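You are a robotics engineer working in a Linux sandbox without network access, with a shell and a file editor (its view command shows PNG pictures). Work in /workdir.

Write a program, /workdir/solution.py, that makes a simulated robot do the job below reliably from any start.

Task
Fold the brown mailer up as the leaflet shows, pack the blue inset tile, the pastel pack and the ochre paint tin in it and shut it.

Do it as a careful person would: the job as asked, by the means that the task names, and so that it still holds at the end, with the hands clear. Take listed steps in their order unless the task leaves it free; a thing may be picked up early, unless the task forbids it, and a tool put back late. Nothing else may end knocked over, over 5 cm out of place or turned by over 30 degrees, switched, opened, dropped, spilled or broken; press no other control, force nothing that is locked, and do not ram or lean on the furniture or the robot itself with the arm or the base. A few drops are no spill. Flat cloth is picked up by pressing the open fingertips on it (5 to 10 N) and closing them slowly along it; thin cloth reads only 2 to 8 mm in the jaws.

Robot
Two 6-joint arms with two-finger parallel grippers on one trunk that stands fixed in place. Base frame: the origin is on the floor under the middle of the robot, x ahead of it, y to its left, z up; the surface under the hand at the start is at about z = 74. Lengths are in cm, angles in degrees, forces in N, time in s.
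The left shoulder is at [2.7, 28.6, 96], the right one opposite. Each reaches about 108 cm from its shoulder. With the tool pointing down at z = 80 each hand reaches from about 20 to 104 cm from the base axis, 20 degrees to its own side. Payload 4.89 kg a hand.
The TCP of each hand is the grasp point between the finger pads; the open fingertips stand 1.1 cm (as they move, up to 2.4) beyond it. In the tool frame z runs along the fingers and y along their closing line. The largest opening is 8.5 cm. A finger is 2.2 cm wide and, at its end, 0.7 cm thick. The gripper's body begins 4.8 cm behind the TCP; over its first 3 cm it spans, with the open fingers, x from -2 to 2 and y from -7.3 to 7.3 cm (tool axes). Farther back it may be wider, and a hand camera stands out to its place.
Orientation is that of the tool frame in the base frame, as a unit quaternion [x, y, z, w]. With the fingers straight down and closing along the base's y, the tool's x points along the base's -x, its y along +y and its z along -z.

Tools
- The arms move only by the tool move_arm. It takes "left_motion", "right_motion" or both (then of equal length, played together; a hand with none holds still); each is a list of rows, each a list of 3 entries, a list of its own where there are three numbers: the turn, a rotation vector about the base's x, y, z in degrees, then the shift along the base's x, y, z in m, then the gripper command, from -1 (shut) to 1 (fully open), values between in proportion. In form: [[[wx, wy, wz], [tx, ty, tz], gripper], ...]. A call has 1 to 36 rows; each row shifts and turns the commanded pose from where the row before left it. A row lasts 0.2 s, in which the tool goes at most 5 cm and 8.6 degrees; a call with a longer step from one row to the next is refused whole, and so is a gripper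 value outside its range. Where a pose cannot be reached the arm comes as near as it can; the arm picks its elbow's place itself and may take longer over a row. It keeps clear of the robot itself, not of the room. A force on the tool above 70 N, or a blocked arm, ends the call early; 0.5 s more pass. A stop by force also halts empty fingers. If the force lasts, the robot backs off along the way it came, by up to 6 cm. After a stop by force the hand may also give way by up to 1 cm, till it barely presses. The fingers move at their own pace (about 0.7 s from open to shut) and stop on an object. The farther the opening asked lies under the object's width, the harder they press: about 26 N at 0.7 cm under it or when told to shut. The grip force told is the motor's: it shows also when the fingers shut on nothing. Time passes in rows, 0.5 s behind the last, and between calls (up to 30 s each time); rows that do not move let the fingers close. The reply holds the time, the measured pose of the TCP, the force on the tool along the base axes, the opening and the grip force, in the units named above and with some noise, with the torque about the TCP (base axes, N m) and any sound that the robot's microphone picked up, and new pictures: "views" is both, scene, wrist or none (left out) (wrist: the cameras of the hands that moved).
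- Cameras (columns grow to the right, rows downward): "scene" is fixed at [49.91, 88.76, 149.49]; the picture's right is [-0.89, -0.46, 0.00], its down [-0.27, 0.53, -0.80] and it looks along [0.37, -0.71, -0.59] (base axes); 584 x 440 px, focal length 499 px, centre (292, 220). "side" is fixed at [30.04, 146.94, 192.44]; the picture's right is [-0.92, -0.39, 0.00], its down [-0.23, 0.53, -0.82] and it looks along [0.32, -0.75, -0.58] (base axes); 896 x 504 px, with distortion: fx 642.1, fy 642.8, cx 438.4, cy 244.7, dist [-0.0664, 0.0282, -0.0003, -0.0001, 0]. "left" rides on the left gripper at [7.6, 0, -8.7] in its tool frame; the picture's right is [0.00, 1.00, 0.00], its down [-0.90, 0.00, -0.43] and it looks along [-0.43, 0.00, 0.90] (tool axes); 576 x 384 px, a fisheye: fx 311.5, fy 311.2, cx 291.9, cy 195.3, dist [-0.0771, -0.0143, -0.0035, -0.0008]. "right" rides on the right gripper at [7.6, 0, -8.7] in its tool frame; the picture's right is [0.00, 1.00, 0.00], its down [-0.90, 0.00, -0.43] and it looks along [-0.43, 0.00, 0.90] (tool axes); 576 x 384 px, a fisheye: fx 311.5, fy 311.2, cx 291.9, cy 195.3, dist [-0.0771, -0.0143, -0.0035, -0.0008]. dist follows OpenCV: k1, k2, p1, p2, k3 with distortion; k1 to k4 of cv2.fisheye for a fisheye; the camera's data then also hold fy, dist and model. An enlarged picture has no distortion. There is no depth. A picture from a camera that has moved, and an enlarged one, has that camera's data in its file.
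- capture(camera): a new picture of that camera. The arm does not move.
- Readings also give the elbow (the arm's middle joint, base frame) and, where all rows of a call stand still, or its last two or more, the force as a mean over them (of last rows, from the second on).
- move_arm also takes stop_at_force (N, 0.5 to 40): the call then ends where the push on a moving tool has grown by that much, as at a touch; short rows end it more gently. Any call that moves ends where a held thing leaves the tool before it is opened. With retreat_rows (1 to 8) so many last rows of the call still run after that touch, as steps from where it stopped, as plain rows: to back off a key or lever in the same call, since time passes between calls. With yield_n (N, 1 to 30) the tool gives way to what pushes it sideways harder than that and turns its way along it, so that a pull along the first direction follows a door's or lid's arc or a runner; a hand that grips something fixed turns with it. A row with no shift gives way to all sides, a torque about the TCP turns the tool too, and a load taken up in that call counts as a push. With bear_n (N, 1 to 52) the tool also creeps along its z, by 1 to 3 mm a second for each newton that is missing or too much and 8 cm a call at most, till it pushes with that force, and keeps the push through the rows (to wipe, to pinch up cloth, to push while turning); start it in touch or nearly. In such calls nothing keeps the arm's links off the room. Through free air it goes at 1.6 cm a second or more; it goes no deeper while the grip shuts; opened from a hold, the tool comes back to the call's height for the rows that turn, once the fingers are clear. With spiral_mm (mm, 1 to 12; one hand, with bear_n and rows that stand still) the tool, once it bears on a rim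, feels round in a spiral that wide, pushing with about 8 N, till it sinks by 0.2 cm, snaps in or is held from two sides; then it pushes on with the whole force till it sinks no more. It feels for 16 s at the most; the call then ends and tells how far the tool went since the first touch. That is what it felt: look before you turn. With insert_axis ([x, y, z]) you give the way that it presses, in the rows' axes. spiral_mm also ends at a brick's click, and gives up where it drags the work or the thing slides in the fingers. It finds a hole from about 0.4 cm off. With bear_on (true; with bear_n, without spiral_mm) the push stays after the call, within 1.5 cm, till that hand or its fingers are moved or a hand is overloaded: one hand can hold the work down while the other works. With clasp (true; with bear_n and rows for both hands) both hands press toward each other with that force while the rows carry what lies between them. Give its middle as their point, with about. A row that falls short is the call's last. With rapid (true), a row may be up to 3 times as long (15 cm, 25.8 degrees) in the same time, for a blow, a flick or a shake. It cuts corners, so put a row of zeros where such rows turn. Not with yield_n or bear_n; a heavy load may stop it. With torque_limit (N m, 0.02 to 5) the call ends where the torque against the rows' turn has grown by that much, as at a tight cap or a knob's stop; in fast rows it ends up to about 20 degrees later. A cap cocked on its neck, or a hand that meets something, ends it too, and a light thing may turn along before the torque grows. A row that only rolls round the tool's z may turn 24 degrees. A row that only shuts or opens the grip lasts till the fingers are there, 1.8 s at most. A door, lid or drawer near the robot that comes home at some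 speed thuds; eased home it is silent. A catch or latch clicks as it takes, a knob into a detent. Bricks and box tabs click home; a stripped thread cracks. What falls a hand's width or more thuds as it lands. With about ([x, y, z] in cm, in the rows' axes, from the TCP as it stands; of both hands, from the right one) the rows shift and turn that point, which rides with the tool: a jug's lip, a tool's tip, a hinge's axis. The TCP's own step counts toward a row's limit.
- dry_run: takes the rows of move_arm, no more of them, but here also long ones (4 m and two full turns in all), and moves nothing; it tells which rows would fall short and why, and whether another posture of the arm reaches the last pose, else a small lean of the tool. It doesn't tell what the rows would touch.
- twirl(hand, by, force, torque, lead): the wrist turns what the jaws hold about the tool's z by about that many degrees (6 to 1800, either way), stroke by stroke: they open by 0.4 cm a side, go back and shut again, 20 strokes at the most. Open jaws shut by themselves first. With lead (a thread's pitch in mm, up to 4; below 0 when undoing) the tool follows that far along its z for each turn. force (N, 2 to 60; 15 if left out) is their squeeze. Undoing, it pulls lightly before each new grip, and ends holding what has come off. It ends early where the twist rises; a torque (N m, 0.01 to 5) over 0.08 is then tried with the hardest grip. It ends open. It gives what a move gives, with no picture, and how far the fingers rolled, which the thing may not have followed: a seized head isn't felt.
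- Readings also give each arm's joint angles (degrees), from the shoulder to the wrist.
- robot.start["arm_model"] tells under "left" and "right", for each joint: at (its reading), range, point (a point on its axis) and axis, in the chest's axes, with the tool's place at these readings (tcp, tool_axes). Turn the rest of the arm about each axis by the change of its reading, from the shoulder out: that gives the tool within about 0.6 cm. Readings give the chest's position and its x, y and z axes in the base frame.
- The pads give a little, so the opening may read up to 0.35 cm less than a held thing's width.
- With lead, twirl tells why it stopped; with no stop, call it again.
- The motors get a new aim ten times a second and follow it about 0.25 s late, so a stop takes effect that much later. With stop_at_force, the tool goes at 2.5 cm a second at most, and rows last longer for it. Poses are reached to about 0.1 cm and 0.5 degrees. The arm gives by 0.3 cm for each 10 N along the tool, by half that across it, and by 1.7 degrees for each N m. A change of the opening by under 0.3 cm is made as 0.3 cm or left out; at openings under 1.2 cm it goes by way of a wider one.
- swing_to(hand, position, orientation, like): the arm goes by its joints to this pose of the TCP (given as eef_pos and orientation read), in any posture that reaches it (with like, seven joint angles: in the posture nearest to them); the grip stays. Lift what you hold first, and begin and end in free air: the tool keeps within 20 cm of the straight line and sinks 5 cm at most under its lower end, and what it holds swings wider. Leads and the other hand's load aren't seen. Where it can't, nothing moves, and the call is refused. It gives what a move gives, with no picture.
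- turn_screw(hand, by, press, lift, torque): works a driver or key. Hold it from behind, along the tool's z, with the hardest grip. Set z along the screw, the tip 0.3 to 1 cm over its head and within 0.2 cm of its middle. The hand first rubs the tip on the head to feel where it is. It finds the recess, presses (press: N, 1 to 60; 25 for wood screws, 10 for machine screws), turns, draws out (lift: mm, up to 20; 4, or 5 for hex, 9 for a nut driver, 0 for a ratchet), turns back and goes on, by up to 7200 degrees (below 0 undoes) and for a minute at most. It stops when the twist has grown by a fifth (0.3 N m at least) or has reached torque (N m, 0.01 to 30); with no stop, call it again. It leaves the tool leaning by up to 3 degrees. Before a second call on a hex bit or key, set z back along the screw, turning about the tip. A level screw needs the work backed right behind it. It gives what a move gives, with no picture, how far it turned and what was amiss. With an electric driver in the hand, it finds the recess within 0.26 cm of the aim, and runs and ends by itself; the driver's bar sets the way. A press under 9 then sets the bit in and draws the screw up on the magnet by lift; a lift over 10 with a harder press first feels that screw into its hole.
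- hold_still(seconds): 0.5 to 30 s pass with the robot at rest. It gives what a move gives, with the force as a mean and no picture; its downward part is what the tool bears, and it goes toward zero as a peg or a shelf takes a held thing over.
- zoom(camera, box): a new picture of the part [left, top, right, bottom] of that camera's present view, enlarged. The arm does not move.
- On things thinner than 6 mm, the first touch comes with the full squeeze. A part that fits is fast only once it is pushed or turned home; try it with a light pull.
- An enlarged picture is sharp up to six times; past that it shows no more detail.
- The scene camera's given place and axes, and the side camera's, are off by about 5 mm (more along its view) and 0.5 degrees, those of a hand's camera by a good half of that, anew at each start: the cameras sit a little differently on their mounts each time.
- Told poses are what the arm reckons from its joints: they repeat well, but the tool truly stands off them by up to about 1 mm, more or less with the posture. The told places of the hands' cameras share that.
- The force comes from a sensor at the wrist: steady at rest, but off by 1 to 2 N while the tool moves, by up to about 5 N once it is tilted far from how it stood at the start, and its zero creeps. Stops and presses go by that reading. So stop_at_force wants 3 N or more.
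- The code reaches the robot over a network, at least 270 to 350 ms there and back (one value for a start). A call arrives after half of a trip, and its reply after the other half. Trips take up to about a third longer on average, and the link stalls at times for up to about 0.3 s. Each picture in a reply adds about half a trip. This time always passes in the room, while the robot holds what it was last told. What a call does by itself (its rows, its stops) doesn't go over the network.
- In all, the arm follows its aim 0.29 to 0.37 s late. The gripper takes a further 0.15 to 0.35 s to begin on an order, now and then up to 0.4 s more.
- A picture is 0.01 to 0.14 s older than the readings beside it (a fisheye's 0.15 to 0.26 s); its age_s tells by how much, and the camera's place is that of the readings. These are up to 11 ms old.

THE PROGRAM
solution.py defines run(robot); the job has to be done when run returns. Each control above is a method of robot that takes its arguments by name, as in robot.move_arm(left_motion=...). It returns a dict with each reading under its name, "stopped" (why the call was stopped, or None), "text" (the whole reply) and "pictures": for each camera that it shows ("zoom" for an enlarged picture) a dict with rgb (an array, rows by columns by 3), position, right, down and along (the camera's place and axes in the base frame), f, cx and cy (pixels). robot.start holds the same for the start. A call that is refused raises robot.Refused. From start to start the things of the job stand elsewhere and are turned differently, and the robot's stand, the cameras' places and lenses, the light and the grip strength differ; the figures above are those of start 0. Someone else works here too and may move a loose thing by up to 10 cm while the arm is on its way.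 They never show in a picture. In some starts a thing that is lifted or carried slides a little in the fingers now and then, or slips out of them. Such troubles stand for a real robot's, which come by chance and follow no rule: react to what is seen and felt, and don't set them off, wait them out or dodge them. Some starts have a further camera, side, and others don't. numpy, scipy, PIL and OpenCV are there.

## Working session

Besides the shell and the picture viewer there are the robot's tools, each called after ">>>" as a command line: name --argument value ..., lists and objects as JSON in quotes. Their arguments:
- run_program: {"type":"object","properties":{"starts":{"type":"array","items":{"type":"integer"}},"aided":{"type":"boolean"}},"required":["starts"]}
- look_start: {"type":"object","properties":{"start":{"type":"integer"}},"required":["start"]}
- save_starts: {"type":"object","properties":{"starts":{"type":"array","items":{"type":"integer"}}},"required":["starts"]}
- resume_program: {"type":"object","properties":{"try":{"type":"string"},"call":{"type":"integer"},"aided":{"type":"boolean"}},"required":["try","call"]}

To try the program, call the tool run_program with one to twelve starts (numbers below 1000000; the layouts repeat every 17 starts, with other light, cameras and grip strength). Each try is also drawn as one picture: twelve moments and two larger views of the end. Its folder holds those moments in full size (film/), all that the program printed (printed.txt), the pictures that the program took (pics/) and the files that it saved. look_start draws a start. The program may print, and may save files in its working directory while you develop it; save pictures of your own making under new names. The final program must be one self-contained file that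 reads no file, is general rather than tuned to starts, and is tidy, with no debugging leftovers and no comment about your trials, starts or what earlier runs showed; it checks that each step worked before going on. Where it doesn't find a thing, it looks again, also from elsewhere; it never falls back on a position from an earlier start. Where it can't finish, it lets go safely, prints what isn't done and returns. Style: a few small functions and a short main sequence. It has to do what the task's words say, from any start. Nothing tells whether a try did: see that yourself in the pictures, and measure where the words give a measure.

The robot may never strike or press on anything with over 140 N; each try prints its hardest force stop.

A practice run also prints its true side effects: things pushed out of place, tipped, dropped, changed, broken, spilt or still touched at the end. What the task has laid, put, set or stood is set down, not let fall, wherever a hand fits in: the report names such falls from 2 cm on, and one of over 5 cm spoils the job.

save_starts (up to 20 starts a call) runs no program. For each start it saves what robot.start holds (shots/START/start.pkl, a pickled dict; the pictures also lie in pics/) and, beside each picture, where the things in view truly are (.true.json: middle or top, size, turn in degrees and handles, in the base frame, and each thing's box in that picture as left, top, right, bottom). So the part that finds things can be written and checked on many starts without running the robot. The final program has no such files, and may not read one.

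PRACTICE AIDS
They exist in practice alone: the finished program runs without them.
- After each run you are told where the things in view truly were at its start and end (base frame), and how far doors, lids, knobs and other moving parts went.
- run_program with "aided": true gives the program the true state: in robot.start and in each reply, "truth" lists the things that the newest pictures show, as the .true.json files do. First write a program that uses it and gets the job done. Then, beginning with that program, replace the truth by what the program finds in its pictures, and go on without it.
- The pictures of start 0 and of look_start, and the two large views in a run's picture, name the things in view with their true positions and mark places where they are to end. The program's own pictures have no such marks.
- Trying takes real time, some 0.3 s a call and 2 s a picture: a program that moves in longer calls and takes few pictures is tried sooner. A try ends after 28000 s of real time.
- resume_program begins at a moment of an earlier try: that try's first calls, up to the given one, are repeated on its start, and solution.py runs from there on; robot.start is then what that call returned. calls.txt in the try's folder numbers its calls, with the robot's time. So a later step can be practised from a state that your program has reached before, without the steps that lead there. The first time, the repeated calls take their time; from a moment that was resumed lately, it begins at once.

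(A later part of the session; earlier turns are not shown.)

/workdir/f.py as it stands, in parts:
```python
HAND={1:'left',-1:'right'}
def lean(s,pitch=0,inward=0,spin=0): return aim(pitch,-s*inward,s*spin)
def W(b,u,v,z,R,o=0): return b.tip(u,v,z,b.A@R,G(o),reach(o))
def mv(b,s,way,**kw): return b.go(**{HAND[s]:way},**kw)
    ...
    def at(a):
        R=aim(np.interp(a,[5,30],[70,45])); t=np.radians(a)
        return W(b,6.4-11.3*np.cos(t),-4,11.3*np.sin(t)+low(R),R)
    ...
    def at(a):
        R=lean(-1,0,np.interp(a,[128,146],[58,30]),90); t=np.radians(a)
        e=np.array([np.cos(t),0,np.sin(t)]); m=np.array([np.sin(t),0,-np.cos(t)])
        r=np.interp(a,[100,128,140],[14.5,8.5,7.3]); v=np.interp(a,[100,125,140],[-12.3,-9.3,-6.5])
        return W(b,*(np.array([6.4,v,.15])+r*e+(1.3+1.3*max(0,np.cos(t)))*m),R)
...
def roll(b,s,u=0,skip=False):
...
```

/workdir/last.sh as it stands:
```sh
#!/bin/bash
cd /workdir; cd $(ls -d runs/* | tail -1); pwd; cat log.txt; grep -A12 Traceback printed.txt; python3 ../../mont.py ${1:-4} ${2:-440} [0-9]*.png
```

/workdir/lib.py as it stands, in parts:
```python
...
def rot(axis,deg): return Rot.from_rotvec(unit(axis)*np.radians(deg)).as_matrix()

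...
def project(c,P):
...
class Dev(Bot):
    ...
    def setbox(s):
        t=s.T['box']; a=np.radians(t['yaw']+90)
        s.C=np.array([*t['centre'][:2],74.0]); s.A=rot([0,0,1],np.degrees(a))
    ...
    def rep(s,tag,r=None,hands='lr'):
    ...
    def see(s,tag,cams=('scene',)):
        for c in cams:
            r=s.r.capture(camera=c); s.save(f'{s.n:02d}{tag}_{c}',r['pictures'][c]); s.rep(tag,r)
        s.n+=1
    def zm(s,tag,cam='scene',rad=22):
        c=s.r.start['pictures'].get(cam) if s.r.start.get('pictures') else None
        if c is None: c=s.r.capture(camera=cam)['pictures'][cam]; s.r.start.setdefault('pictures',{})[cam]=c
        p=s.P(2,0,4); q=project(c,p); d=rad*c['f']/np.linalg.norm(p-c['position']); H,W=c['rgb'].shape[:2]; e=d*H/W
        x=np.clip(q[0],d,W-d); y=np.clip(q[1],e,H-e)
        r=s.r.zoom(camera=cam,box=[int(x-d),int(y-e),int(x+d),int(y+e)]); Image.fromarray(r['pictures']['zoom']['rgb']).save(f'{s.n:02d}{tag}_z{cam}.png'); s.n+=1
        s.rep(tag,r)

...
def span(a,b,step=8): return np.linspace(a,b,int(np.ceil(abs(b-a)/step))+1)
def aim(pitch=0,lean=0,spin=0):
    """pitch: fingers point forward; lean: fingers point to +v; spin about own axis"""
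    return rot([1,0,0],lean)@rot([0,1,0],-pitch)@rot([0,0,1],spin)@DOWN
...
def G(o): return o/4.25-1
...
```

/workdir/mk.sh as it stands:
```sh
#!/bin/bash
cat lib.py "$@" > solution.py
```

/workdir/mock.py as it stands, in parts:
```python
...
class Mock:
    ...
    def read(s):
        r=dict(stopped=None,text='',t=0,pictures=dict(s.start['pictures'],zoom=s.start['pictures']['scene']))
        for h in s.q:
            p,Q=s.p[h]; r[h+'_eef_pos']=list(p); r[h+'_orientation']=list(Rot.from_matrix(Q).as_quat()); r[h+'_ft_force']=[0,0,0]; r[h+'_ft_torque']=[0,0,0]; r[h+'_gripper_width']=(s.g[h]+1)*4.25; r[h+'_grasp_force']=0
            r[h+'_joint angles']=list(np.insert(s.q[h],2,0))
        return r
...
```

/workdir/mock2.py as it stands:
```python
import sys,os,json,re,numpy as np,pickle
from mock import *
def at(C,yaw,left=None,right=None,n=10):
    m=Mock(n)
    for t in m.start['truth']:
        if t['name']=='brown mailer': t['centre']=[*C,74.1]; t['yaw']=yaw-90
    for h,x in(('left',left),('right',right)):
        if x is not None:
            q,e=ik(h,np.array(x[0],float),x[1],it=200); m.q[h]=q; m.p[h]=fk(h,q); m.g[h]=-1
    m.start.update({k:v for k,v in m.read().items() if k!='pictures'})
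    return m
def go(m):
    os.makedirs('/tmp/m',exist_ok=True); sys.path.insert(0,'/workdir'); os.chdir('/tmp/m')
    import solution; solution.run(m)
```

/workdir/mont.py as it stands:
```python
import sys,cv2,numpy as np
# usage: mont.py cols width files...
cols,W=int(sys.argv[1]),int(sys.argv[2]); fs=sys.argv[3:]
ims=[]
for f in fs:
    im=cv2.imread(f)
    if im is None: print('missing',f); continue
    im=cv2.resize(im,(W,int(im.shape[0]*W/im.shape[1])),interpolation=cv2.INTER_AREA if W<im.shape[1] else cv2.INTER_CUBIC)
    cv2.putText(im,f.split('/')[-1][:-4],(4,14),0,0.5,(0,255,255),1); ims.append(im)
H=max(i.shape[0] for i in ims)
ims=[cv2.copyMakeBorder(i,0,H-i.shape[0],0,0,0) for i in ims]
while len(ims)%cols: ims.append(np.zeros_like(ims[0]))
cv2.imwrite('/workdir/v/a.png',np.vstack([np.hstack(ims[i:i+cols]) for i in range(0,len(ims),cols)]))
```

```bash
cd /workdir && ./last.sh 4 400
```

```text
/workdir/runs/028_start10
x B=88 F=90 eBL=90 eBR=85 eFL=94 eFR=91 iL=12 oL=90 tL=74 box[6.7, -0.5, 0.2] 2 t0 | l[6.3 8.0 5.4] F[1.3 -0.7 2.4] w7.07 r[0.5 -6.2 2.8] F[-0.1 -1.9 5.0] w0.27
d40 iL=30 tL=99  | l[-0.0 8.0 3.1] F[0.3 -1.0 2.5] w5.21 r[-6.4 -5.5 2.8] F[1.0 1.0 3.5] w0.27
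      ! stopped in row 9 (left hand): the held thing left the tool; the commanded pose is now the measured one
   (resume)
d70 eFL=92 iL=59  | l[-0.1 9.0 1.3] F[0.2 -1.7 0.9] w3.0 r[-6.4 -5.5 2.8] F[0.1 1.2 0.0] w0.27
d80 eFL=90 iL=94 tL=77  | l[-0.0 9.5 1.4] F[0.4 0.3 1.0] w1.84 r[-6.5 -5.6 2.8] F[-0.1 -1.7 -0.2] w0.27
d90 iL=109 tL=71  | l[-0.0 10.0 1.6] F[-0.2 -0.3 -2.1] w0.92 r[-6.5 -5.5 2.9] F[0.4 -1.2 1.4] w0.27
shut   | l[-0.0 10.0 1.6] F[-0.2 -0.8 -2.1] w0.92 r[-6.5 -5.5 2.9] F[0.1 -0.8 1.0] w0.27
end iL=102 tL=77  | l[-0.0 10.0 10.8] F[-0.4 -0.5 -0.2] w3.35 r[-6.5 -5.5 2.8] F[0.5 -0.5 0.3] w0.27
end   | l[-0.0 10.0 10.8] F[-0.4 -0.5 -0.2] w3.35 r[-6.5 -5.5 2.8] F[0.5 -0.5 0.3] w0.27
```

View /workdir/v/a.png

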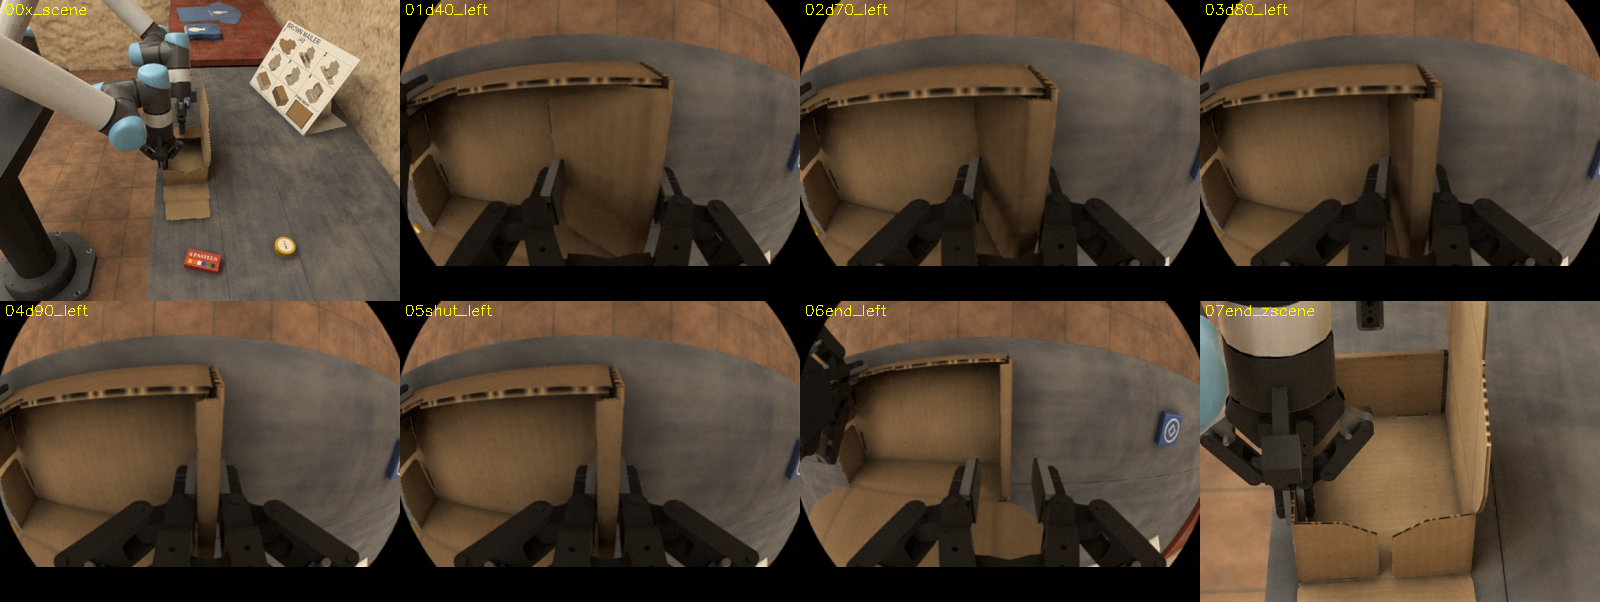

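```bash
cd /workdir && cut -c1-60 runs/028_start10/calls.txt | tail -3 | tr '\n' ';'
cat >> f.py <<'E'
def seat(b,s):
    V=aim(0)
    mv(b,s,[W(b,0,s*9.8,9,V,3),W(b,0,s*9.8,9,V),W(b,0,s*9.8,7.3,V)]); b.rep('a')
    for z in (6.5,6.1,5.7): mv(b,s,[W(b,0,s*9.8,z,V)],v=.3); b.see('seat',[HAND[s]])
    mv(b,s,[W(b,0,s*9.8,9,V)]); b.see('seated',[HAND[s]])
def hold_side(b,s):
    V=aim(0)
    mv(b,s,[W(b,0,s*9.95,9,V,4),W(b,0,s*9.95,3.3,V,4)]); mv(b,s,[(None,None,-1)]); b.rep('hold')
def unpinch(b,s):
    p=b.cmd[HAND[s]][0]; mv(b,s,[(p,None,G(3))]); mv(b,s,[(p+[0,0,9],None),W(b,-4,s*20,14,aim(0))])
E
cat > t.py <<'E'
def run(robot):
    b=Dev(robot); b.see('x',['scene']); b.setbox(); seat(b,1); hold_side(b,1); unpinch(b,-1); b.zm('free'); roll(b,-1); seat(b,-1); b.zm('done')
E
./mk.sh f.py t.py; python3 -c "
from mock2 import *; go(at((67.6,-4.4),1,([67.3,5.5,82.5],aim(0)),([61.2,-10,79.2],aim(0,0,90))))"
```

```text
108 252.4 s capture;109 253.0 s capture;110 253.4 s zoom;
```

>>> resume_program --try "runs/028_start10" --call 110 --aided true

```text
start 10: the program ran to its end; ended at 328 s after 52 calls; force stops 0; side effects: order box left side is still touched; order box left inner is still touched; picture: runs/029_start10/film.png
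truly, at the start (base frame, cm): brown mailer middle [69.8, -6.6, 74.1], turned -85.0 degrees; blue inset tile middle [67.7, 30.1, 74.8], turned -88.0 degrees; brown mailer inside top [70.2, -6.6, 74.3], turned -85.0 degrees; pastel pack middle [71.6, -40.9, 74.8], turned -16.0 degrees; ochre paint tin middle [91.8, -38.0, 74.8], turned -88.0 degrees; brown mailer left inner wall middle [67.9, 13.7, 74.1], turned to 0.0 degrees (shut 90.0, open 0.0); brown mailer left front ear middle [59.2, 5.3, 74.1], turned to -0.0 degrees (shut 90.0, open 0.0); brown mailer left wall top middle [68.2, 10.3, 74.1], turned to 0.0 degrees (shut 90.0, open 0.0); brown mailer left outer wall middle [68.5, 6.8, 74.1], turned to 0.0 degrees (shut 90.0, open 0.0); brown mailer right inner wall middle [71.6, -27.0, 74.1], turned to 0.0 degrees (shut 90.0, open 0.0); brown mailer left back ear middle [78.0, 7.0, 74.1], turned to 0.0 degrees (shut 90.0, open 0.0); brown mailer right wall top middle [71.3, -23.6, 74.1], turned to 0.0 degrees (shut 90.0, open 0.0); brown mailer right front ear middle [61.5, -20.3, 74.1], turned to -0.0 degrees (shut 90.0, open 0.0); brown mailer front wall middle [60.3, -7.5, 74.1], turned to 0.0 degrees (shut 90.0, open 0.0); brown mailer right outer wall middle [71.0, -20.1, 74.1], turned to 0.0 degrees (shut 90.0, open 0.0); brown mailer right back ear middle [80.3, -18.6, 74.1], turned to 0.0 degrees (shut 90.0, open 0.0)
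truly, at the end (base frame, cm): brown mailer middle [67.6, -4.6, 74.2], turned -88.0 degrees; blue inset tile middle [67.7, 30.1, 74.8], turned -88.0 degrees; brown mailer inside top [68.0, -4.6, 74.3], turned -88.0 degrees; pastel pack middle [71.6, -40.9, 74.8], turned -16.0 degrees; ochre paint tin middle [91.8, -38.0, 74.8], turned -88.0 degrees; brown mailer left wall top middle [67.3, 5.4, 80.5], turned to 88.9 degrees (shut 90.0, open 0.0); brown mailer left inner wall middle [67.3, 5.1, 77.4], turned to 91.6 degrees (shut 90.0, open 0.0); brown mailer left outer wall middle [67.2, 5.7, 77.3], turned to 89.8 degrees (shut 90.0, open 0.0); brown mailer left front ear middle [63.7, 5.3, 77.2], turned to 89.6 degrees (shut 90.0, open 0.0); brown mailer left back ear middle [70.8, 5.5, 77.2], turned to 89.6 degrees (shut 90.0, open 0.0); brown mailer right wall top middle [68.0, -14.6, 80.5], turned to 90.0 degrees (shut 90.0, open 0.0); brown mailer right lid wing middle [74.5, -15.9, 86.8], turned to 1.2 degrees (shut 90.0, open 0.0); brown mailer right inner wall middle [68.0, -14.2, 77.3], turned to 89.3 degrees (shut 90.0, open 0.0); brown mailer right outer wall middle [68.0, -15.0, 77.3], turned to 89.6 degrees (shut 90.0, open 0.0); brown mailer right back ear middle [71.6, -14.5, 77.2], turned to 89.6 degrees (shut 90.0, open 0.0); brown mailer right front ear middle [64.4, -14.7, 77.2], turned to 89.6 degrees (shut 90.0, open 0.0)
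truly, parts that move: brown mailer left inner wall turns from 90 (shut) to 0 (open) degrees: 0 at the start, 0 to 109.3 on the way, 91.6 at the end; brown mailer left front ear turns from 90 (shut) to 0 (open) degrees: -0 at the start, -0 to 93.9 on the way, 89.6 at the end; brown mailer left wall top turns from 90 (shut) to 0 (open) degrees: 0 at the start, 0 to 98.6 on the way, 88.9 at the end; brown mailer left outer wall turns from 90 (shut) to 0 (open) degrees: 0 at the start, 0 to 90.3 on the way, 89.8 at the end; brown mailer right inner wall turns from 90 (shut) to 0 (open) degrees: 0 at the start, 0 to 108.9 on the way, 89.3 at the end; brown mailer left back ear turns from 90 (shut) to 0 (open) degrees: 0 at the start, 0 to 89.9 on the way, 89.6 at the end; brown mailer right wall top turns from 90 (shut) to 0 (open) degrees: 0 at the start, 0 to 99.2 on the way, 90 at the end; brown mailer right front ear turns from 90 (shut) to 0 (open) degrees: -0 at the start, -0 to 90.8 on the way, 89.6 at the end
```

```bash
cd /workdir && ./last.sh 6 300
```

```text
/workdir/runs/029_start10
x F=90 eBL=90 eBR=85 eFL=90 eFR=91 iL=102 oL=90 tL=78 box[6.6, -0.5, 0.2] 2 t0 | l[6.3 9.5 10.7] F[-0.2 -0.4 -0.4] w3.35 r[0.4 -6.3 2.8] F[0.3 -0.2 0.5] w0.27
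a   | l[-0.0 9.8 7.3] F[-0.2 -0.3 0.6] r[-6.4 -5.5 2.8] F[-0.2 -0.5 0.9] w0.27
      ! heard: click, click
seat B=88 iL=99 tL=81  | l[-0.1 9.7 6.7] F[-1.4 -0.2 5.6] r[-6.4 -5.5 2.8] F[0.2 -0.4 -0.4] w0.27
seat   | l[-0.0 9.7 6.7] F[-3.8 -1.4 12.8] r[-6.4 -5.5 2.8] F[1.5 -0.1 -0.4] w0.27
seat iL=92 tL=89  | l[0.0 9.7 6.6] F[-5.7 -0.8 19.7] r[-6.4 -5.5 2.8] F[1.9 0.3 -0.5] w0.27
seated   | l[-0.0 9.8 9.0] F[-0.1 -0.3 0.7] r[-6.4 -5.6 2.8] F[-0.1 -0.7 -0.2] w0.27
hold   | l[-0.0 10.0 3.1] F[0.4 0.5 0.4] w0.97 r[-6.4 -5.6 2.8] F[-0.1 -1.4 0.3] w0.27
free   | l[-0.0 9.9 3.1] F[0.1 -0.6 0.5] w0.97 r[-4.0 -20.0 14.1] F[-0.0 -0.4 0.4]
under iR=5 oR=11 tR=6 box[-0.0, -0.1, 0.3] 0 t1 | l[-0.0 9.9 3.2] F[0.0 0.4 0.1] w0.97 r[-0.0 -22.2 1.7] F[0.3 1.3 -0.7]
up eBR=87 iR=7 oR=61 tR=8 box[0.1, -0.0, 0.3] 0 t1 | l[-0.0 10.0 3.1] F[0.4 0.7 0.0] w0.97 r[-0.0 -15.1 10.0] F[0.3 1.2 -0.6]
over eBR=90 iR=13 oR=90 tR=35  | l[-0.0 10.0 3.1] F[0.6 2.6 0.4] w0.97 r[0.0 -6.7 10.1] F[0.4 -0.2 0.3]
open iR=11 tR=38  | l[-0.0 9.9 3.1] F[-0.4 0.7 -0.6] w0.97 r[0.1 -9.4 8.1] F[0.6 1.5 1.4] w6.99
flat tR=75  | l[-0.0 9.9 3.1] F[-0.1 -0.2 -0.2] w0.97 r[0.1 -8.2 5.3] F[0.2 1.6 1.7] w7.05
d40 iR=27 tR=99  | l[-0.0 9.9 3.1] F[-0.5 -0.8 -0.2] w0.97 r[0.1 -8.0 3.3] F[0.4 0.6 1.6] w5.21
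d70 iR=60  | l[-0.0 10.0 3.1] F[-1.2 2.1 0.2] w0.97 r[0.1 -9.1 1.5] F[0.4 -3.0 1.4] w2.75
d80 iR=81 oR=89 tR=85  | l[-0.0 9.9 3.1] F[-1.3 1.0 0.6] w0.97 r[0.1 -9.4 1.5] F[-0.1 -1.7 2.7] w2.19
d90 iR=109 tR=70  | l[-0.0 10.0 3.1] F[-0.4 1.8 0.5] w0.97 r[0.1 -9.9 1.7] F[0.0 -2.8 0.3] w1.08
shut tR=72  | l[-0.0 10.0 3.1] F[0.1 2.1 0.4] w0.97 r[0.1 -10.0 1.7] F[0.2 -2.9 -0.4] w0.92
end iR=101 tR=79  | l[-0.0 9.9 3.1] F[0.3 -0.6 0.3] w0.97 r[0.1 -9.9 10.9] F[-0.4 -0.4 -0.3] w3.4
end   | l[-0.0 9.9 3.1] F[0.3 -0.6 0.3] w0.97 r[0.1 -9.9 10.9] F[-0.4 -0.4 -0.3] w3.4
a   | l[-0.0 9.9 3.1] F[0.4 -0.9 0.0] w0.97 r[0.1 -9.8 7.5] F[-0.2 -0.4 0.3]
      ! heard: click, click
seat iR=98 tR=81  | l[-0.0 9.9 3.1] F[0.4 -1.1 0.1] w0.97 r[0.1 -9.8 6.7] F[-1.0 -0.4 3.8]
seat   | l[-0.0 9.9 3.1] F[1.7 -0.8 0.3] w0.97 r[0.1 -9.7 6.7] F[-2.2 -0.5 11.1]
seat iR=90 tR=90  | l[-0.0 9.9 3.1] F[-0.1 -0.7 0.0] w0.97 r[0.1 -9.6 6.6] F[-4.2 -0.2 18.0]
seated   | l[-0.0 9.9 3.1] F[0.3 -0.8 0.0] w0.97 r[0.1 -9.7 9.1] F[-0.4 -0.4 -0.4]
done   | l[-0.0 9.9 3.1] F[0.3 -0.8 0.0] w0.97 r[0.1 -9.7 9.1] F[-0.4 -0.4 -0.4]
```

View /workdir/v/a.png

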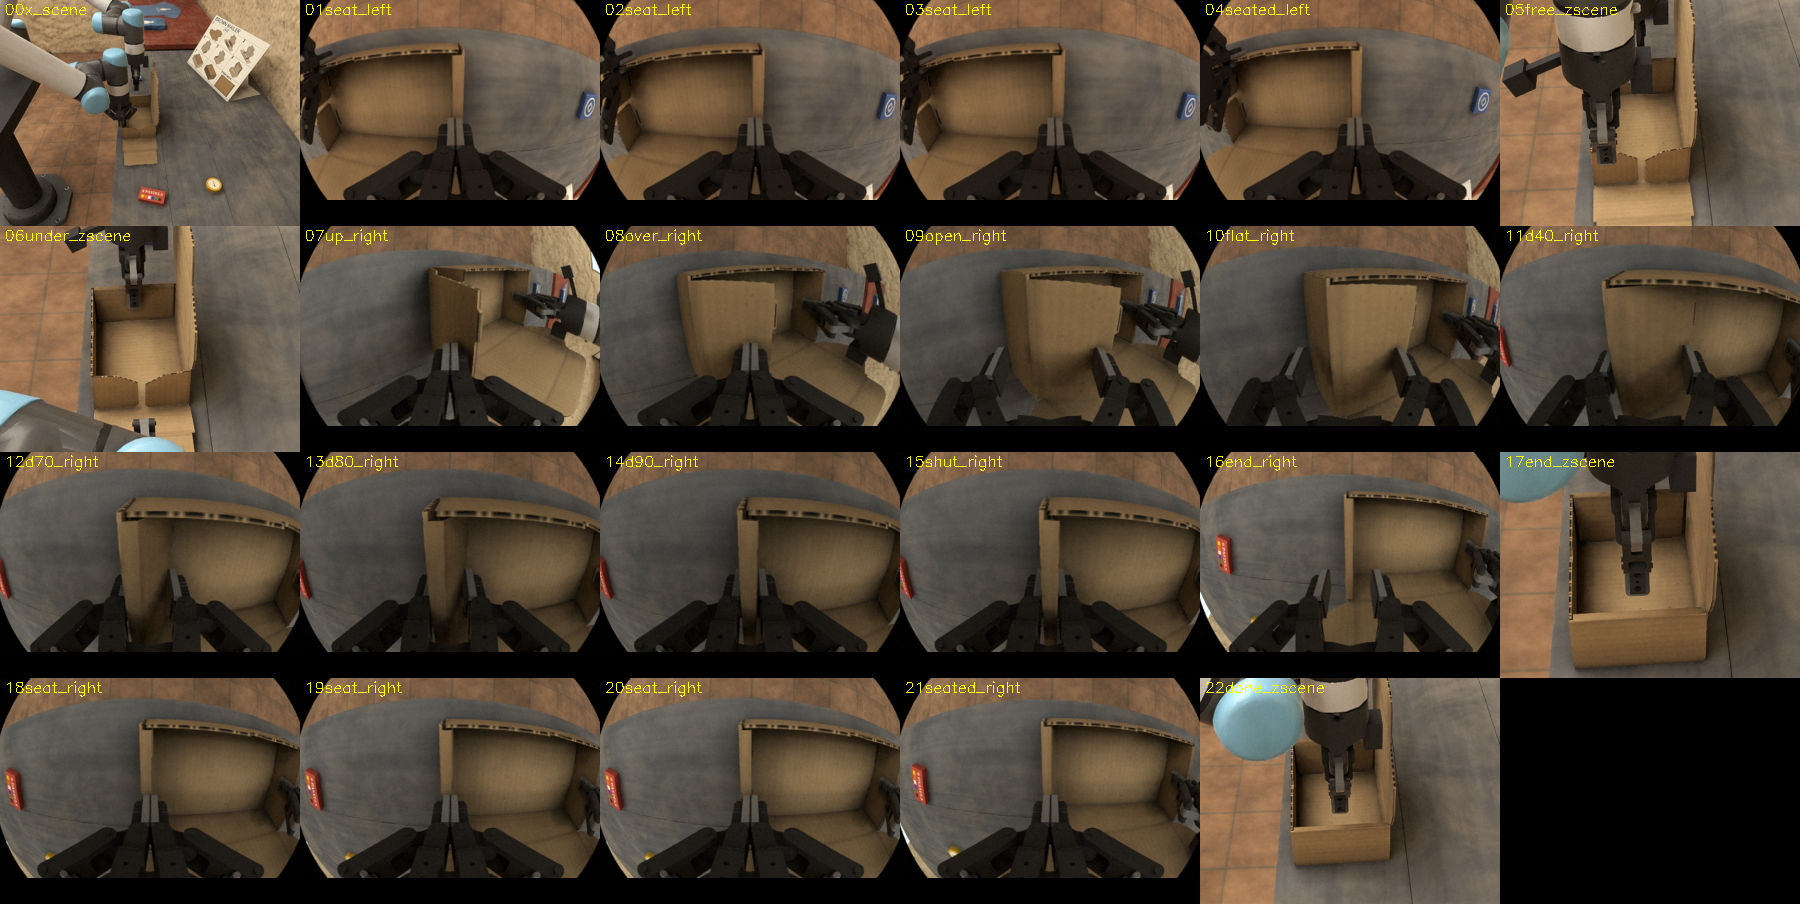

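```bash
cd /workdir
tail -2 runs/029_start10/calls.txt; ls runs/016_start10/*.p*; python3 - <<'E'
import pickle,numpy as np,cv2
from lib import *
import glob
fs=sorted(glob.glob('runs/016_start10/*top*.pkl')); print(fs)
ims=[]
for f in fs:
    c=pickle.load(open(f,'rb')); S=14
    xs=np.arange(50,104,1/S); ys=np.arange(-34,26,1/S)
    P=np.stack(np.broadcast_arrays(xs[::-1,None],ys[None,::-1],74.3),-1)
    q=project(c,P).astype(np.float32); ims.append(cv2.remap(c['rgb'],q[...,0]-.5,q[...,1]-.5,cv2.INTER_CUBIC)[...,::-1])
cv2.imwrite('v/a.png',np.hstack(ims))
E
```

```text
161 327.4 s capture
162 328.0 s zoom
runs/016_start10/00x_scene.pkl
runs/016_start10/00x_scene.png
runs/016_start10/01top_left.pkl
runs/016_start10/01top_left.png
runs/016_start10/02F_right.pkl
runs/016_start10/02F_right.png
runs/016_start10/03back_right.pkl
runs/016_start10/03back_right.png
runs/016_start10/04F_right.pkl
runs/016_start10/04F_right.png
runs/016_start10/05held_right.pkl
runs/016_start10/05held_right.png
runs/016_start10/06back_right.pkl
runs/016_start10/06back_right.png
runs/016_start10/07F_right.pkl
runs/016_start10/07F_right.png
runs/016_start10/08back_right.pkl
runs/016_start10/08back_right.png
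runs/016_start10/09F_right.pkl
runs/016_start10/09F_right.png
runs/016_start10/10back_right.pkl
runs/016_start10/10back_right.png
runs/016_start10/11ear_right.pkl
runs/016_start10/11ear_right.png
runs/016_start10/12back_right.pkl
runs/016_start10/12back_right.png
runs/016_start10/13ear_right.pkl
runs/016_start10/13ear_right.png
runs/016_start10/14back_right.pkl
runs/016_start10/14back_right.png
runs/016_start10/15ear_right.pkl
runs/016_start10/15ear_right.png
runs/016_start10/16back_right.pkl
runs/016_start10/16back_right.png
runs/016_start10/17E_zscene.png
runs/016_start10/film.png
runs/016_start10/solution.py
runs/016_start10/topz.pkl
runs/016_start10/topz.png
['runs/016_start10/01top_left.pkl', 'runs/016_start10/topz.pkl']
```

View /workdir/v/a.png

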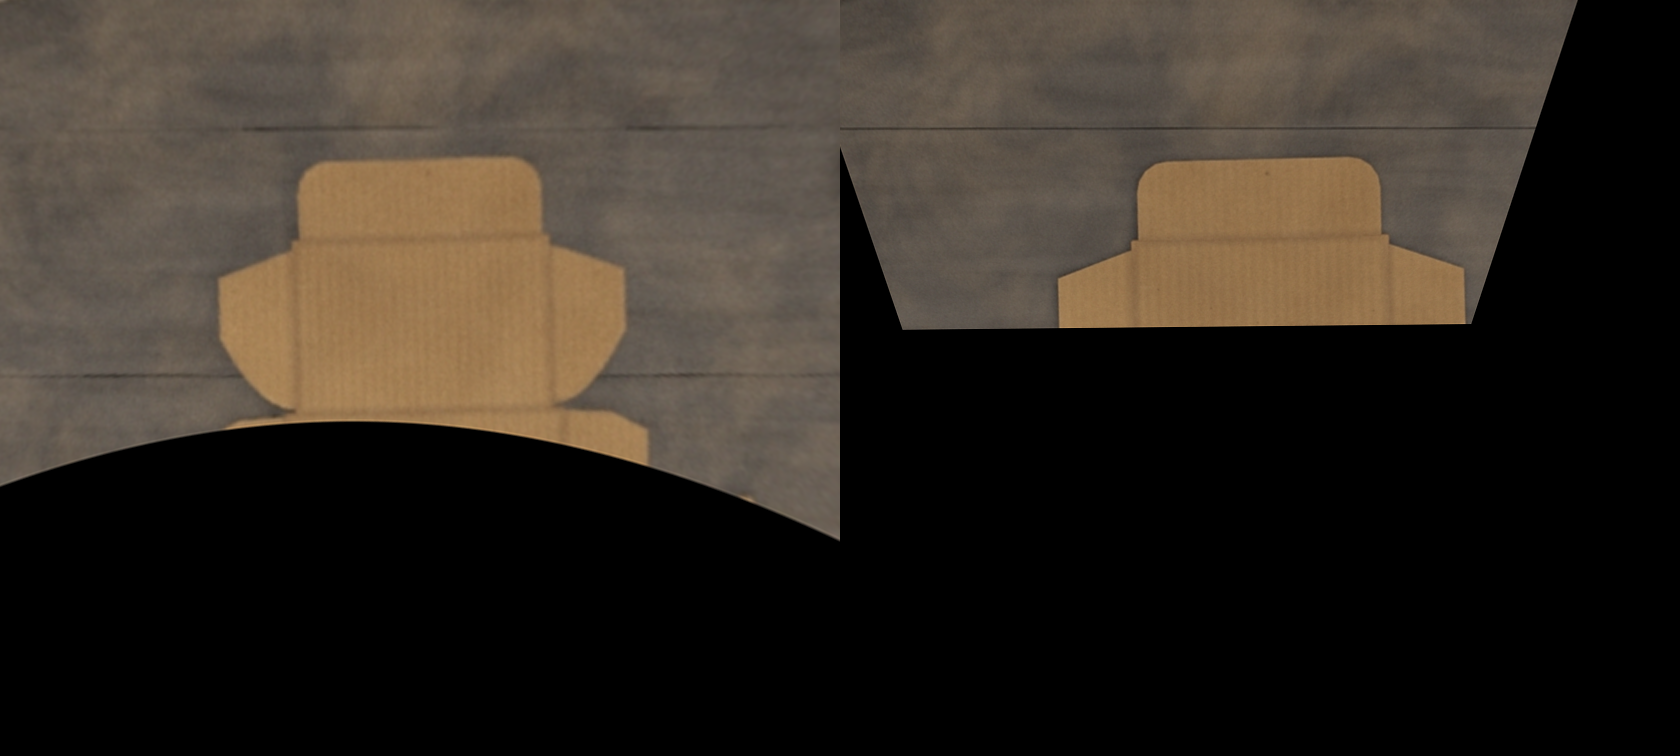

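```bash
cd /workdir && cat >> f.py <<'E'
def grip_side(b,s,u=-3.8):
    V=aim(15)
    mv(b,s,[W(b,u-1,s*13,12,V,3.5),W(b,u,s*9.95,8,V,3.5),W(b,u,s*9.95,3.3,V,3.5)]); mv(b,s,[(None,None,-1)]); b.rep('hold')
def let_go(b,s):
    p,R=b.cmd[HAND[s]]; mv(b,s,[(p,None,G(3))]); mv(b,s,[(p-6*R[:,2],None),W(b,-4,s*20,13,aim(0))])
def wing(b,s,top=140):
    def at(a,shut=0.):
        t=np.radians(a); l=np.interp(a,[55,90,130],[35,25,0]); R=rot([0,0,1],-s*l)@lean(s,0,70,90); m=rot([0,0,1],-s*l)[:,0]
        e=np.array([-np.sin(t),s*np.cos(t),0]); n=np.array([-np.cos(t),-s*np.sin(t),0])
        o=(1-shut)*(4*np.sin(t)+np.interp(a,[55,90,130],[1.3,.9,.35]))/np.cos(np.radians(l))
        off=.15+1.1*abs(R[:,0]@n)+.9*max(0,-m@n)
        return W(b,*(np.array([6.4,s*9.1,12])+4*e-off*n+m*o/2),R,o)
    R=lean(s,0,70,90)
    mv(b,s,[W(b,3,s*20,13,R),W(b,10,s*18,12,R),at(-20,1)])
    mv(b,s,[at(a,1) for a in span(-20,55,6)],v=1); b.see('w55',[HAND[s]])
    mv(b,s,[at(55,k) for k in np.linspace(1,0,11)]); b.see('open',[HAND[s]])
    mv(b,s,[at(a) for a in span(55,90,5)],v=1); b.see('w90',[HAND[s]])
    mv(b,s,[at(a) for a in span(90,top,4)],v=1); b.r.hold_still(seconds=6); b.see('top',[HAND[s]])
    mv(b,s,[at(a) for a in span(top,75,6)]+[W(b,4,s*20,12,R,4)],v=2); b.see('rest',[HAND[s]])
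    mv(b,s,[W(b,-4,s*20,13,aim(0))]); b.zm('rest')
E
cat > t.py <<'E'
def run(robot):
    b=Dev(robot); b.see('x',['scene']); b.setbox(); mv(b,-1,[W(b,-4,-20,13,aim(0))]); let_go(b,1); grip_side(b,1); wing(b,-1); grip_side(b,-1); let_go(b,1); wing(b,1)
E
./mk.sh f.py t.py; python3 -c "
from mock2 import *; go(at((67.6,-4.4),1,([67.3,5.5,79.5],aim(0)),([67.8,-14,85.5],aim(0))))"
```

```text
(no output)
```

>>> resume_program --try "runs/029_start10" --call 162 --aided true

```text
start 10: the program ran to its end; ended at 421 s after 39 calls; force stops 0; side effects: order box right side is still touched; order box right inner is still touched; picture: runs/030_start10/film.png
truly, at the start (base frame, cm): brown mailer middle [69.8, -6.6, 74.1], turned -85.0 degrees; blue inset tile middle [67.7, 30.1, 74.8], turned -88.0 degrees; brown mailer inside top [70.2, -6.6, 74.3], turned -85.0 degrees; pastel pack middle [71.6, -40.9, 74.8], turned -16.0 degrees; ochre paint tin middle [91.8, -38.0, 74.8], turned -88.0 degrees; brown mailer left inner wall middle [67.9, 13.7, 74.1], turned to 0.0 degrees (shut 90.0, open 0.0); brown mailer left front ear middle [59.2, 5.3, 74.1], turned to -0.0 degrees (shut 90.0, open 0.0); brown mailer left wall top middle [68.2, 10.3, 74.1], turned to 0.0 degrees (shut 90.0, open 0.0); brown mailer left outer wall middle [68.5, 6.8, 74.1], turned to 0.0 degrees (shut 90.0, open 0.0); brown mailer right inner wall middle [71.6, -27.0, 74.1], turned to 0.0 degrees (shut 90.0, open 0.0); brown mailer left back ear middle [78.0, 7.0, 74.1], turned to 0.0 degrees (shut 90.0, open 0.0); brown mailer right wall top middle [71.3, -23.6, 74.1], turned to 0.0 degrees (shut 90.0, open 0.0); brown mailer right front ear middle [61.5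, -20.3, 74.1], turned to -0.0 degrees (shut 90.0, open 0.0); brown mailer front wall middle [60.3, -7.5, 74.1], turned to 0.0 degrees (shut 90.0, open 0.0); brown mailer right outer wall middle [71.0, -20.1, 74.1], turned to 0.0 degrees (shut 90.0, open 0.0); brown mailer right back ear middle [80.3, -18.6, 74.1], turned to 0.0 degrees (shut 90.0, open 0.0)
truly, at the end (base frame, cm): brown mailer middle [67.6, -4.6, 74.2], turned -88.0 degrees; blue inset tile middle [67.7, 30.1, 74.8], turned -88.0 degrees; brown mailer inside top [68.0, -4.6, 74.3], turned -88.0 degrees; pastel pack middle [71.6, -40.9, 74.8], turned -16.0 degrees; ochre paint tin middle [91.8, -38.0, 74.8], turned -88.0 degrees; brown mailer right front ear middle [64.4, -14.7, 77.2], turned to 89.6 degrees (shut 90.0, open 0.0); brown mailer right wall top middle [67.9, -14.6, 80.5], turned to 90.2 degrees (shut 90.0, open 0.0); brown mailer right inner wall middle [67.9, -14.2, 77.3], turned to 90.3 degrees (shut 90.0, open 0.0); brown mailer right outer wall middle [68.0, -14.9, 77.3], turned to 89.8 degrees (shut 90.0, open 0.0); brown mailer right back ear middle [71.4, -14.4, 77.1], turned to 89.6 degrees (shut 90.0, open 0.0); brown mailer front wall middle [61.2, -4.8, 77.3], turned to 89.9 degrees (shut 90.0, open 0.0); brown mailer right lid wing middle [72.0, -14.0, 86.8], turned to 81.7 degrees (shut 90.0, open 0.0); brown mailer left lid wing middle [71.3, 5.1, 86.8], turned to 81.5 degrees (shut 90.0, open 0.0); brown mailer left wall top middle [67.2, 5.4, 80.5], turned to 86.9 degrees (shut 90.0, open 0.0); brown mailer back wall middle [73.9, -4.3, 77.3], turned to 90.5 degrees (shut 90.0, open 0.0); brown mailer left outer wall middle [67.2, 5.8, 77.3], turned to 89.6 degrees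 (shut 90.0, open 0.0)
truly, parts that move: brown mailer left inner wall turns from 90 (shut) to 0 (open) degrees: 0 at the start, 0 to 101.6 on the way, 92.4 at the end; brown mailer left front ear turns from 90 (shut) to 0 (open) degrees: -0 at the start, -0 to 89.9 on the way, 89.6 at the end; brown mailer left wall top turns from 90 (shut) to 0 (open) degrees: 0 at the start, 0 to 89 on the way, 86.9 at the end; brown mailer left outer wall turns from 90 (shut) to 0 (open) degrees: 0 at the start, 0 to 90.4 on the way, 89.6 at the end; brown mailer right inner wall turns from 90 (shut) to 0 (open) degrees: 0 at the start, 0 to 108.9 on the way, 90.3 at the end; brown mailer left back ear turns from 90 (shut) to 0 (open) degrees: 0 at the start, 0 to 89.9 on the way, 89.6 at the end; brown mailer right wall top turns from 90 (shut) to 0 (open) degrees: 0 at the start, 0 to 99.2 on the way, 90.2 at the end; brown mailer right front ear turns from 90 (shut) to 0 (open) degrees: -0 at the start, -0 to 90.7 on the way, 89.6 at the end
```

```bash
cd /workdir && ./last.sh 5 340
```

```text
/workdir/runs/030_start10
x eBL=90 eBR=90 eFL=90 eFR=90 iL=92 iR=89 oL=90 oR=90 tL=89 tR=90 box[6.6, -0.6, 0.2] 2 t0 | l[6.2 9.4 3.1] F[0.4 -0.5 0.3] w0.97 r[7.0 -10.2 9.1] F[-0.1 -0.4 -0.4]
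hold B=89 F=90  | l[-3.7 10.0 3.3] F[-0.0 -0.8 0.1] w0.97 r[-4.0 -20.0 13.1] F[0.2 -0.0 0.5]
w55 wR=34 box[-0.1, 0.0, 0.4] 0 t1 | l[-3.8 10.0 3.3] F[-1.6 2.3 2.6] w0.97 r[3.6 -11.9 12.1] F[2.0 -0.9 -0.3]
open wR=39  | l[-3.8 10.0 3.2] F[-1.8 1.6 2.3] w0.97 r[5.8 -10.3 12.0] F[0.5 -1.2 0.9] w5.59
w90 LID=6 wR=85 box[-0.1, 0.0, 0.3] 0 t1 | l[-3.8 10.0 3.3] F[-2.0 2.8 1.4] w0.97 r[4.9 -8.5 12.1] F[1.2 -0.2 -0.3] w5.59
top LID=-0 wR=139  | l[-3.7 10.0 3.2] F[0.6 1.6 1.7] w0.97 r[5.1 -6.2 12.1] F[-0.4 0.5 0.5] w2.97
rest wR=82  | l[-3.8 10.0 3.2] F[-1.6 0.8 2.4] w0.97 r[4.1 -19.9 12.1] F[0.3 2.4 -0.1] w4.0
rest   | l[-3.8 10.0 3.2] F[-1.4 0.3 3.5] w0.97 r[-4.0 -20.0 13.2] F[0.4 -0.6 0.2]
hold   | l[-3.8 10.0 3.2] F[-1.3 0.0 2.4] w0.97 r[-3.7 -10.0 3.3] F[0.6 -1.2 0.5] w0.97
w55 tL=87 wL=36 box[-0.1, 0.0, 0.4] 1 t1 | l[3.5 12.0 12.1] F[2.0 2.6 -0.6] r[-3.8 -10.0 3.3] F[-1.4 -3.3 0.4] w0.97
open wL=40 box[-0.1, 0.0, 0.2] 1 t1 | l[5.6 10.4 12.1] F[1.0 2.8 -0.2] w5.64 r[-3.8 -10.0 3.3] F[-0.8 -3.0 0.0] w0.97
w90 LID=5 wL=86 box[-0.1, 0.0, 0.3] 0 t1 | l[4.8 8.6 12.1] F[1.3 2.1 -0.5] w5.32 r[-3.8 -10.0 3.3] F[-1.1 -2.8 0.2] w0.97
top LID=1 wL=138 box[0.0, 0.0, 0.3] 0 t1 | l[4.9 6.5 12.1] F[0.8 2.1 -1.2] w2.92 r[-3.8 -10.0 3.3] F[-0.2 -3.3 0.4] w0.97
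rest B=90 wL=82  | l[3.9 20.1 12.2] F[0.1 -1.7 -1.5] w3.97 r[-3.8 -9.9 3.3] F[0.3 -0.6 0.3] w0.97
rest   | l[-4.1 20.1 13.2] F[-0.1 -0.3 0.0] r[-3.8 -9.9 3.3] F[0.4 -0.2 0.0] w0.97
```

View /workdir/v/a.png

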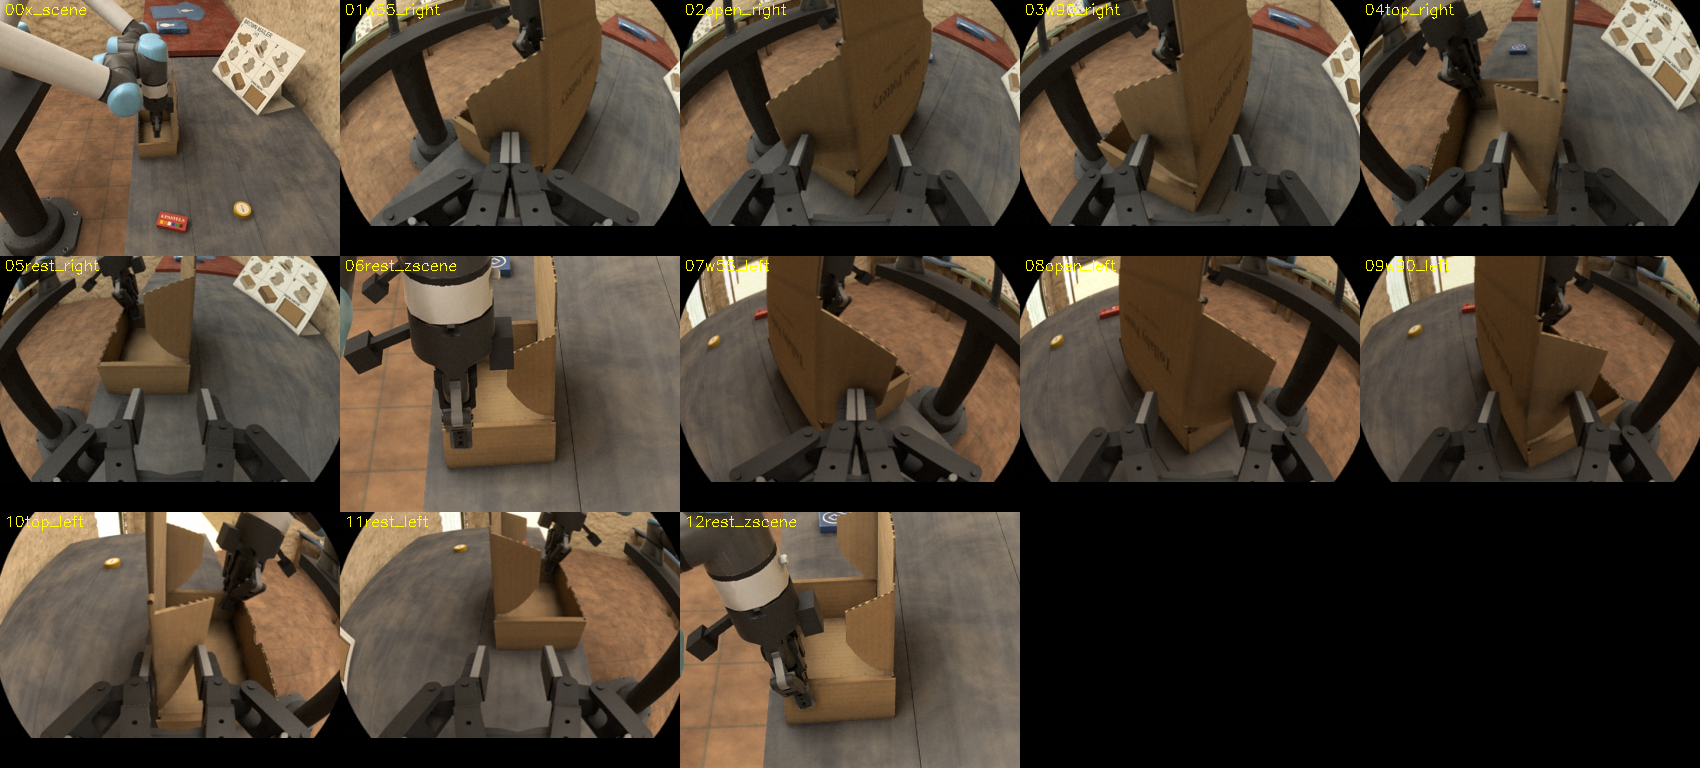

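```bash
cd /workdir
tail -1 runs/030_start10/calls.txt; cat >> f.py <<'E'
def on_flap(b,lid,flap,r=3.7):
    t=np.radians(lid); f=np.radians(lid+flap); R=lean(-1,np.interp(lid+flap,[90,165],[0,60]),0,90)
    n=np.array([np.cos(f),0,np.sin(f)]); x,y,z=R.T@-n
    K=np.array([6.4,0,6.45])+12.4*np.array([-np.sin(t),0,np.cos(t)])+r*np.array([-np.sin(f),0,np.cos(f)])
    return W(b,*(K+n*(.15+max(.65*abs(y),1.25*abs(y)-.6*z))),R)
def path(b,keys,n=4):
    return [on_flap(b,*(np.array(a)+(np.array(c)-a)*k/n)) for a,c in zip(keys,keys[1:]) for k in range(1,n+1)]
def shut(b):
    R=lean(-1,0,0,90)
    mv(b,-1,[W(b,-4,-20,28,aim(0)),W(b,9.5,0,28,R),on_flap(b,-6,0,3.8)])
    for k in [(-6,0,3.8),(20,6,3.8),(45,14,3.7)],[(45,14),(70,24)],[(70,24),(86,30)]:
        mv(b,-1,path(b,k,5),v=1.5); b.zm('lid')
    V=lean(1,0,15)
    mv(b,1,[W(b,10,14,13,V,7),W(b,9,1,9,V,7),W(b,9,1,3,V,7),W(b,7.75,1,3,V,7)]); b.zm('stop')
    for k in [(86,30),(85,52),(80,74)],[(80,74),(72,84),(62,92),(57,104)],[(57,104),(57,113)],[(57,113),(68,109)]:
        mv(b,-1,path(b,k),v=1); b.zm('flap')
    p,R=b.cmd['right']; mv(b,-1,[(p-4*R[:,2],None)],v=1); b.zm('free')
    V=lean(-1,10,0,90); mv(b,-1,[W(b,-10,0,15,R),W(b,-4,0,14,V)])
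    for z in (9,6.6,6.1): mv(b,-1,[W(b,-4.5,0,z,V)],v=.7); b.zm('press')
    b.r.hold_still(seconds=6)
    b.go(right=[W(b,-4.5,0,12,V),W(b,-4,-22,16,aim(0))],left=[W(b,10,1,3,lean(1,0,15),7),W(b,10,1,10,lean(1,0,15),7),W(b,4,22,16,aim(0))]); b.zm('end')
    b.r.hold_still(seconds=20); b.zm('end')
E
cat > t.py <<'E'
def run(robot):
    b=Dev(robot); b.see('x',['scene']); b.setbox(); let_go(b,-1); shut(b)
E
./mk.sh f.py t.py; python3 -c "
from mock2 import *; go(at((67.6,-4.4),1,([63.3,15.5,89.5],aim(0)),([63.3,-14.5,79.6],aim(15))))"
```

```text
201 420.5 s zoom
call 13 line [321, 315, 170, 41] {'arms': (-1.1, (8, 'w1', 'cam'))}
call 14 line [321, 316, 170, 41] {'arms': (-0.9, (0, 'w1', 'cam'))}
call 15 line [321, 316, 170, 41] {'arms': (1.2, (3, 'cam', 'link'))}
call 16 line [321, 316, 170, 41] {'arms': (1.1, (0, 'cam', 'link'))}
call 17 line [321, 318, 41] {'arms': (2.9, (2, 'cam', 'link'))}
```

```bash
cd /workdir && python3 - <<'E'
s=open('f.py').read()
i=s.index('def on_flap'); s=s[:i]+s[i:].replace(',0,90)',',0,-90)')
open('f.py','w').write(s)
E
./mk.sh f.py t.py; python3 -c "
from mock2 import *; go(at((67.6,-4.4),1,([63.3,15.5,89.5],aim(0)),([63.3,-14.5,79.6],aim(15))))"
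```

```text
call 13 line [321, 315, 170, 41] {'arms': (1.7, (8, 'w1', 'con'))}
call 14 line [321, 316, 170, 41] {'arms': (1.8, (0, 'w1', 'con'))}
call 15 line [321, 316, 170, 41] {'arms': (1.2, (3, 'cam', 'link'))}
call 16 line [321, 316, 170, 41] {'arms': (1.1, (0, 'cam', 'link'))}
```

```bash
cd /workdir && python3 - <<'E'
s=open('f.py').read()
i=s.index('def shut'); s=s[:i]+s[i:].replace('lean(1,0,15)','lean(1,0,24)').replace(',1,9,V',',2,9,V').replace(',1,3,',',2,3.3,').replace('10,1,10','10,2,10')
open('f.py','w').write(s)
E
./mk.sh f.py t.py; python3 -c "
from mock2 import *; go(at((67.6,-4.4),1,([63.3,15.5,89.5],aim(0)),([63.3,-14.5,79.6],aim(15))))"
```

```text
(no output)
```

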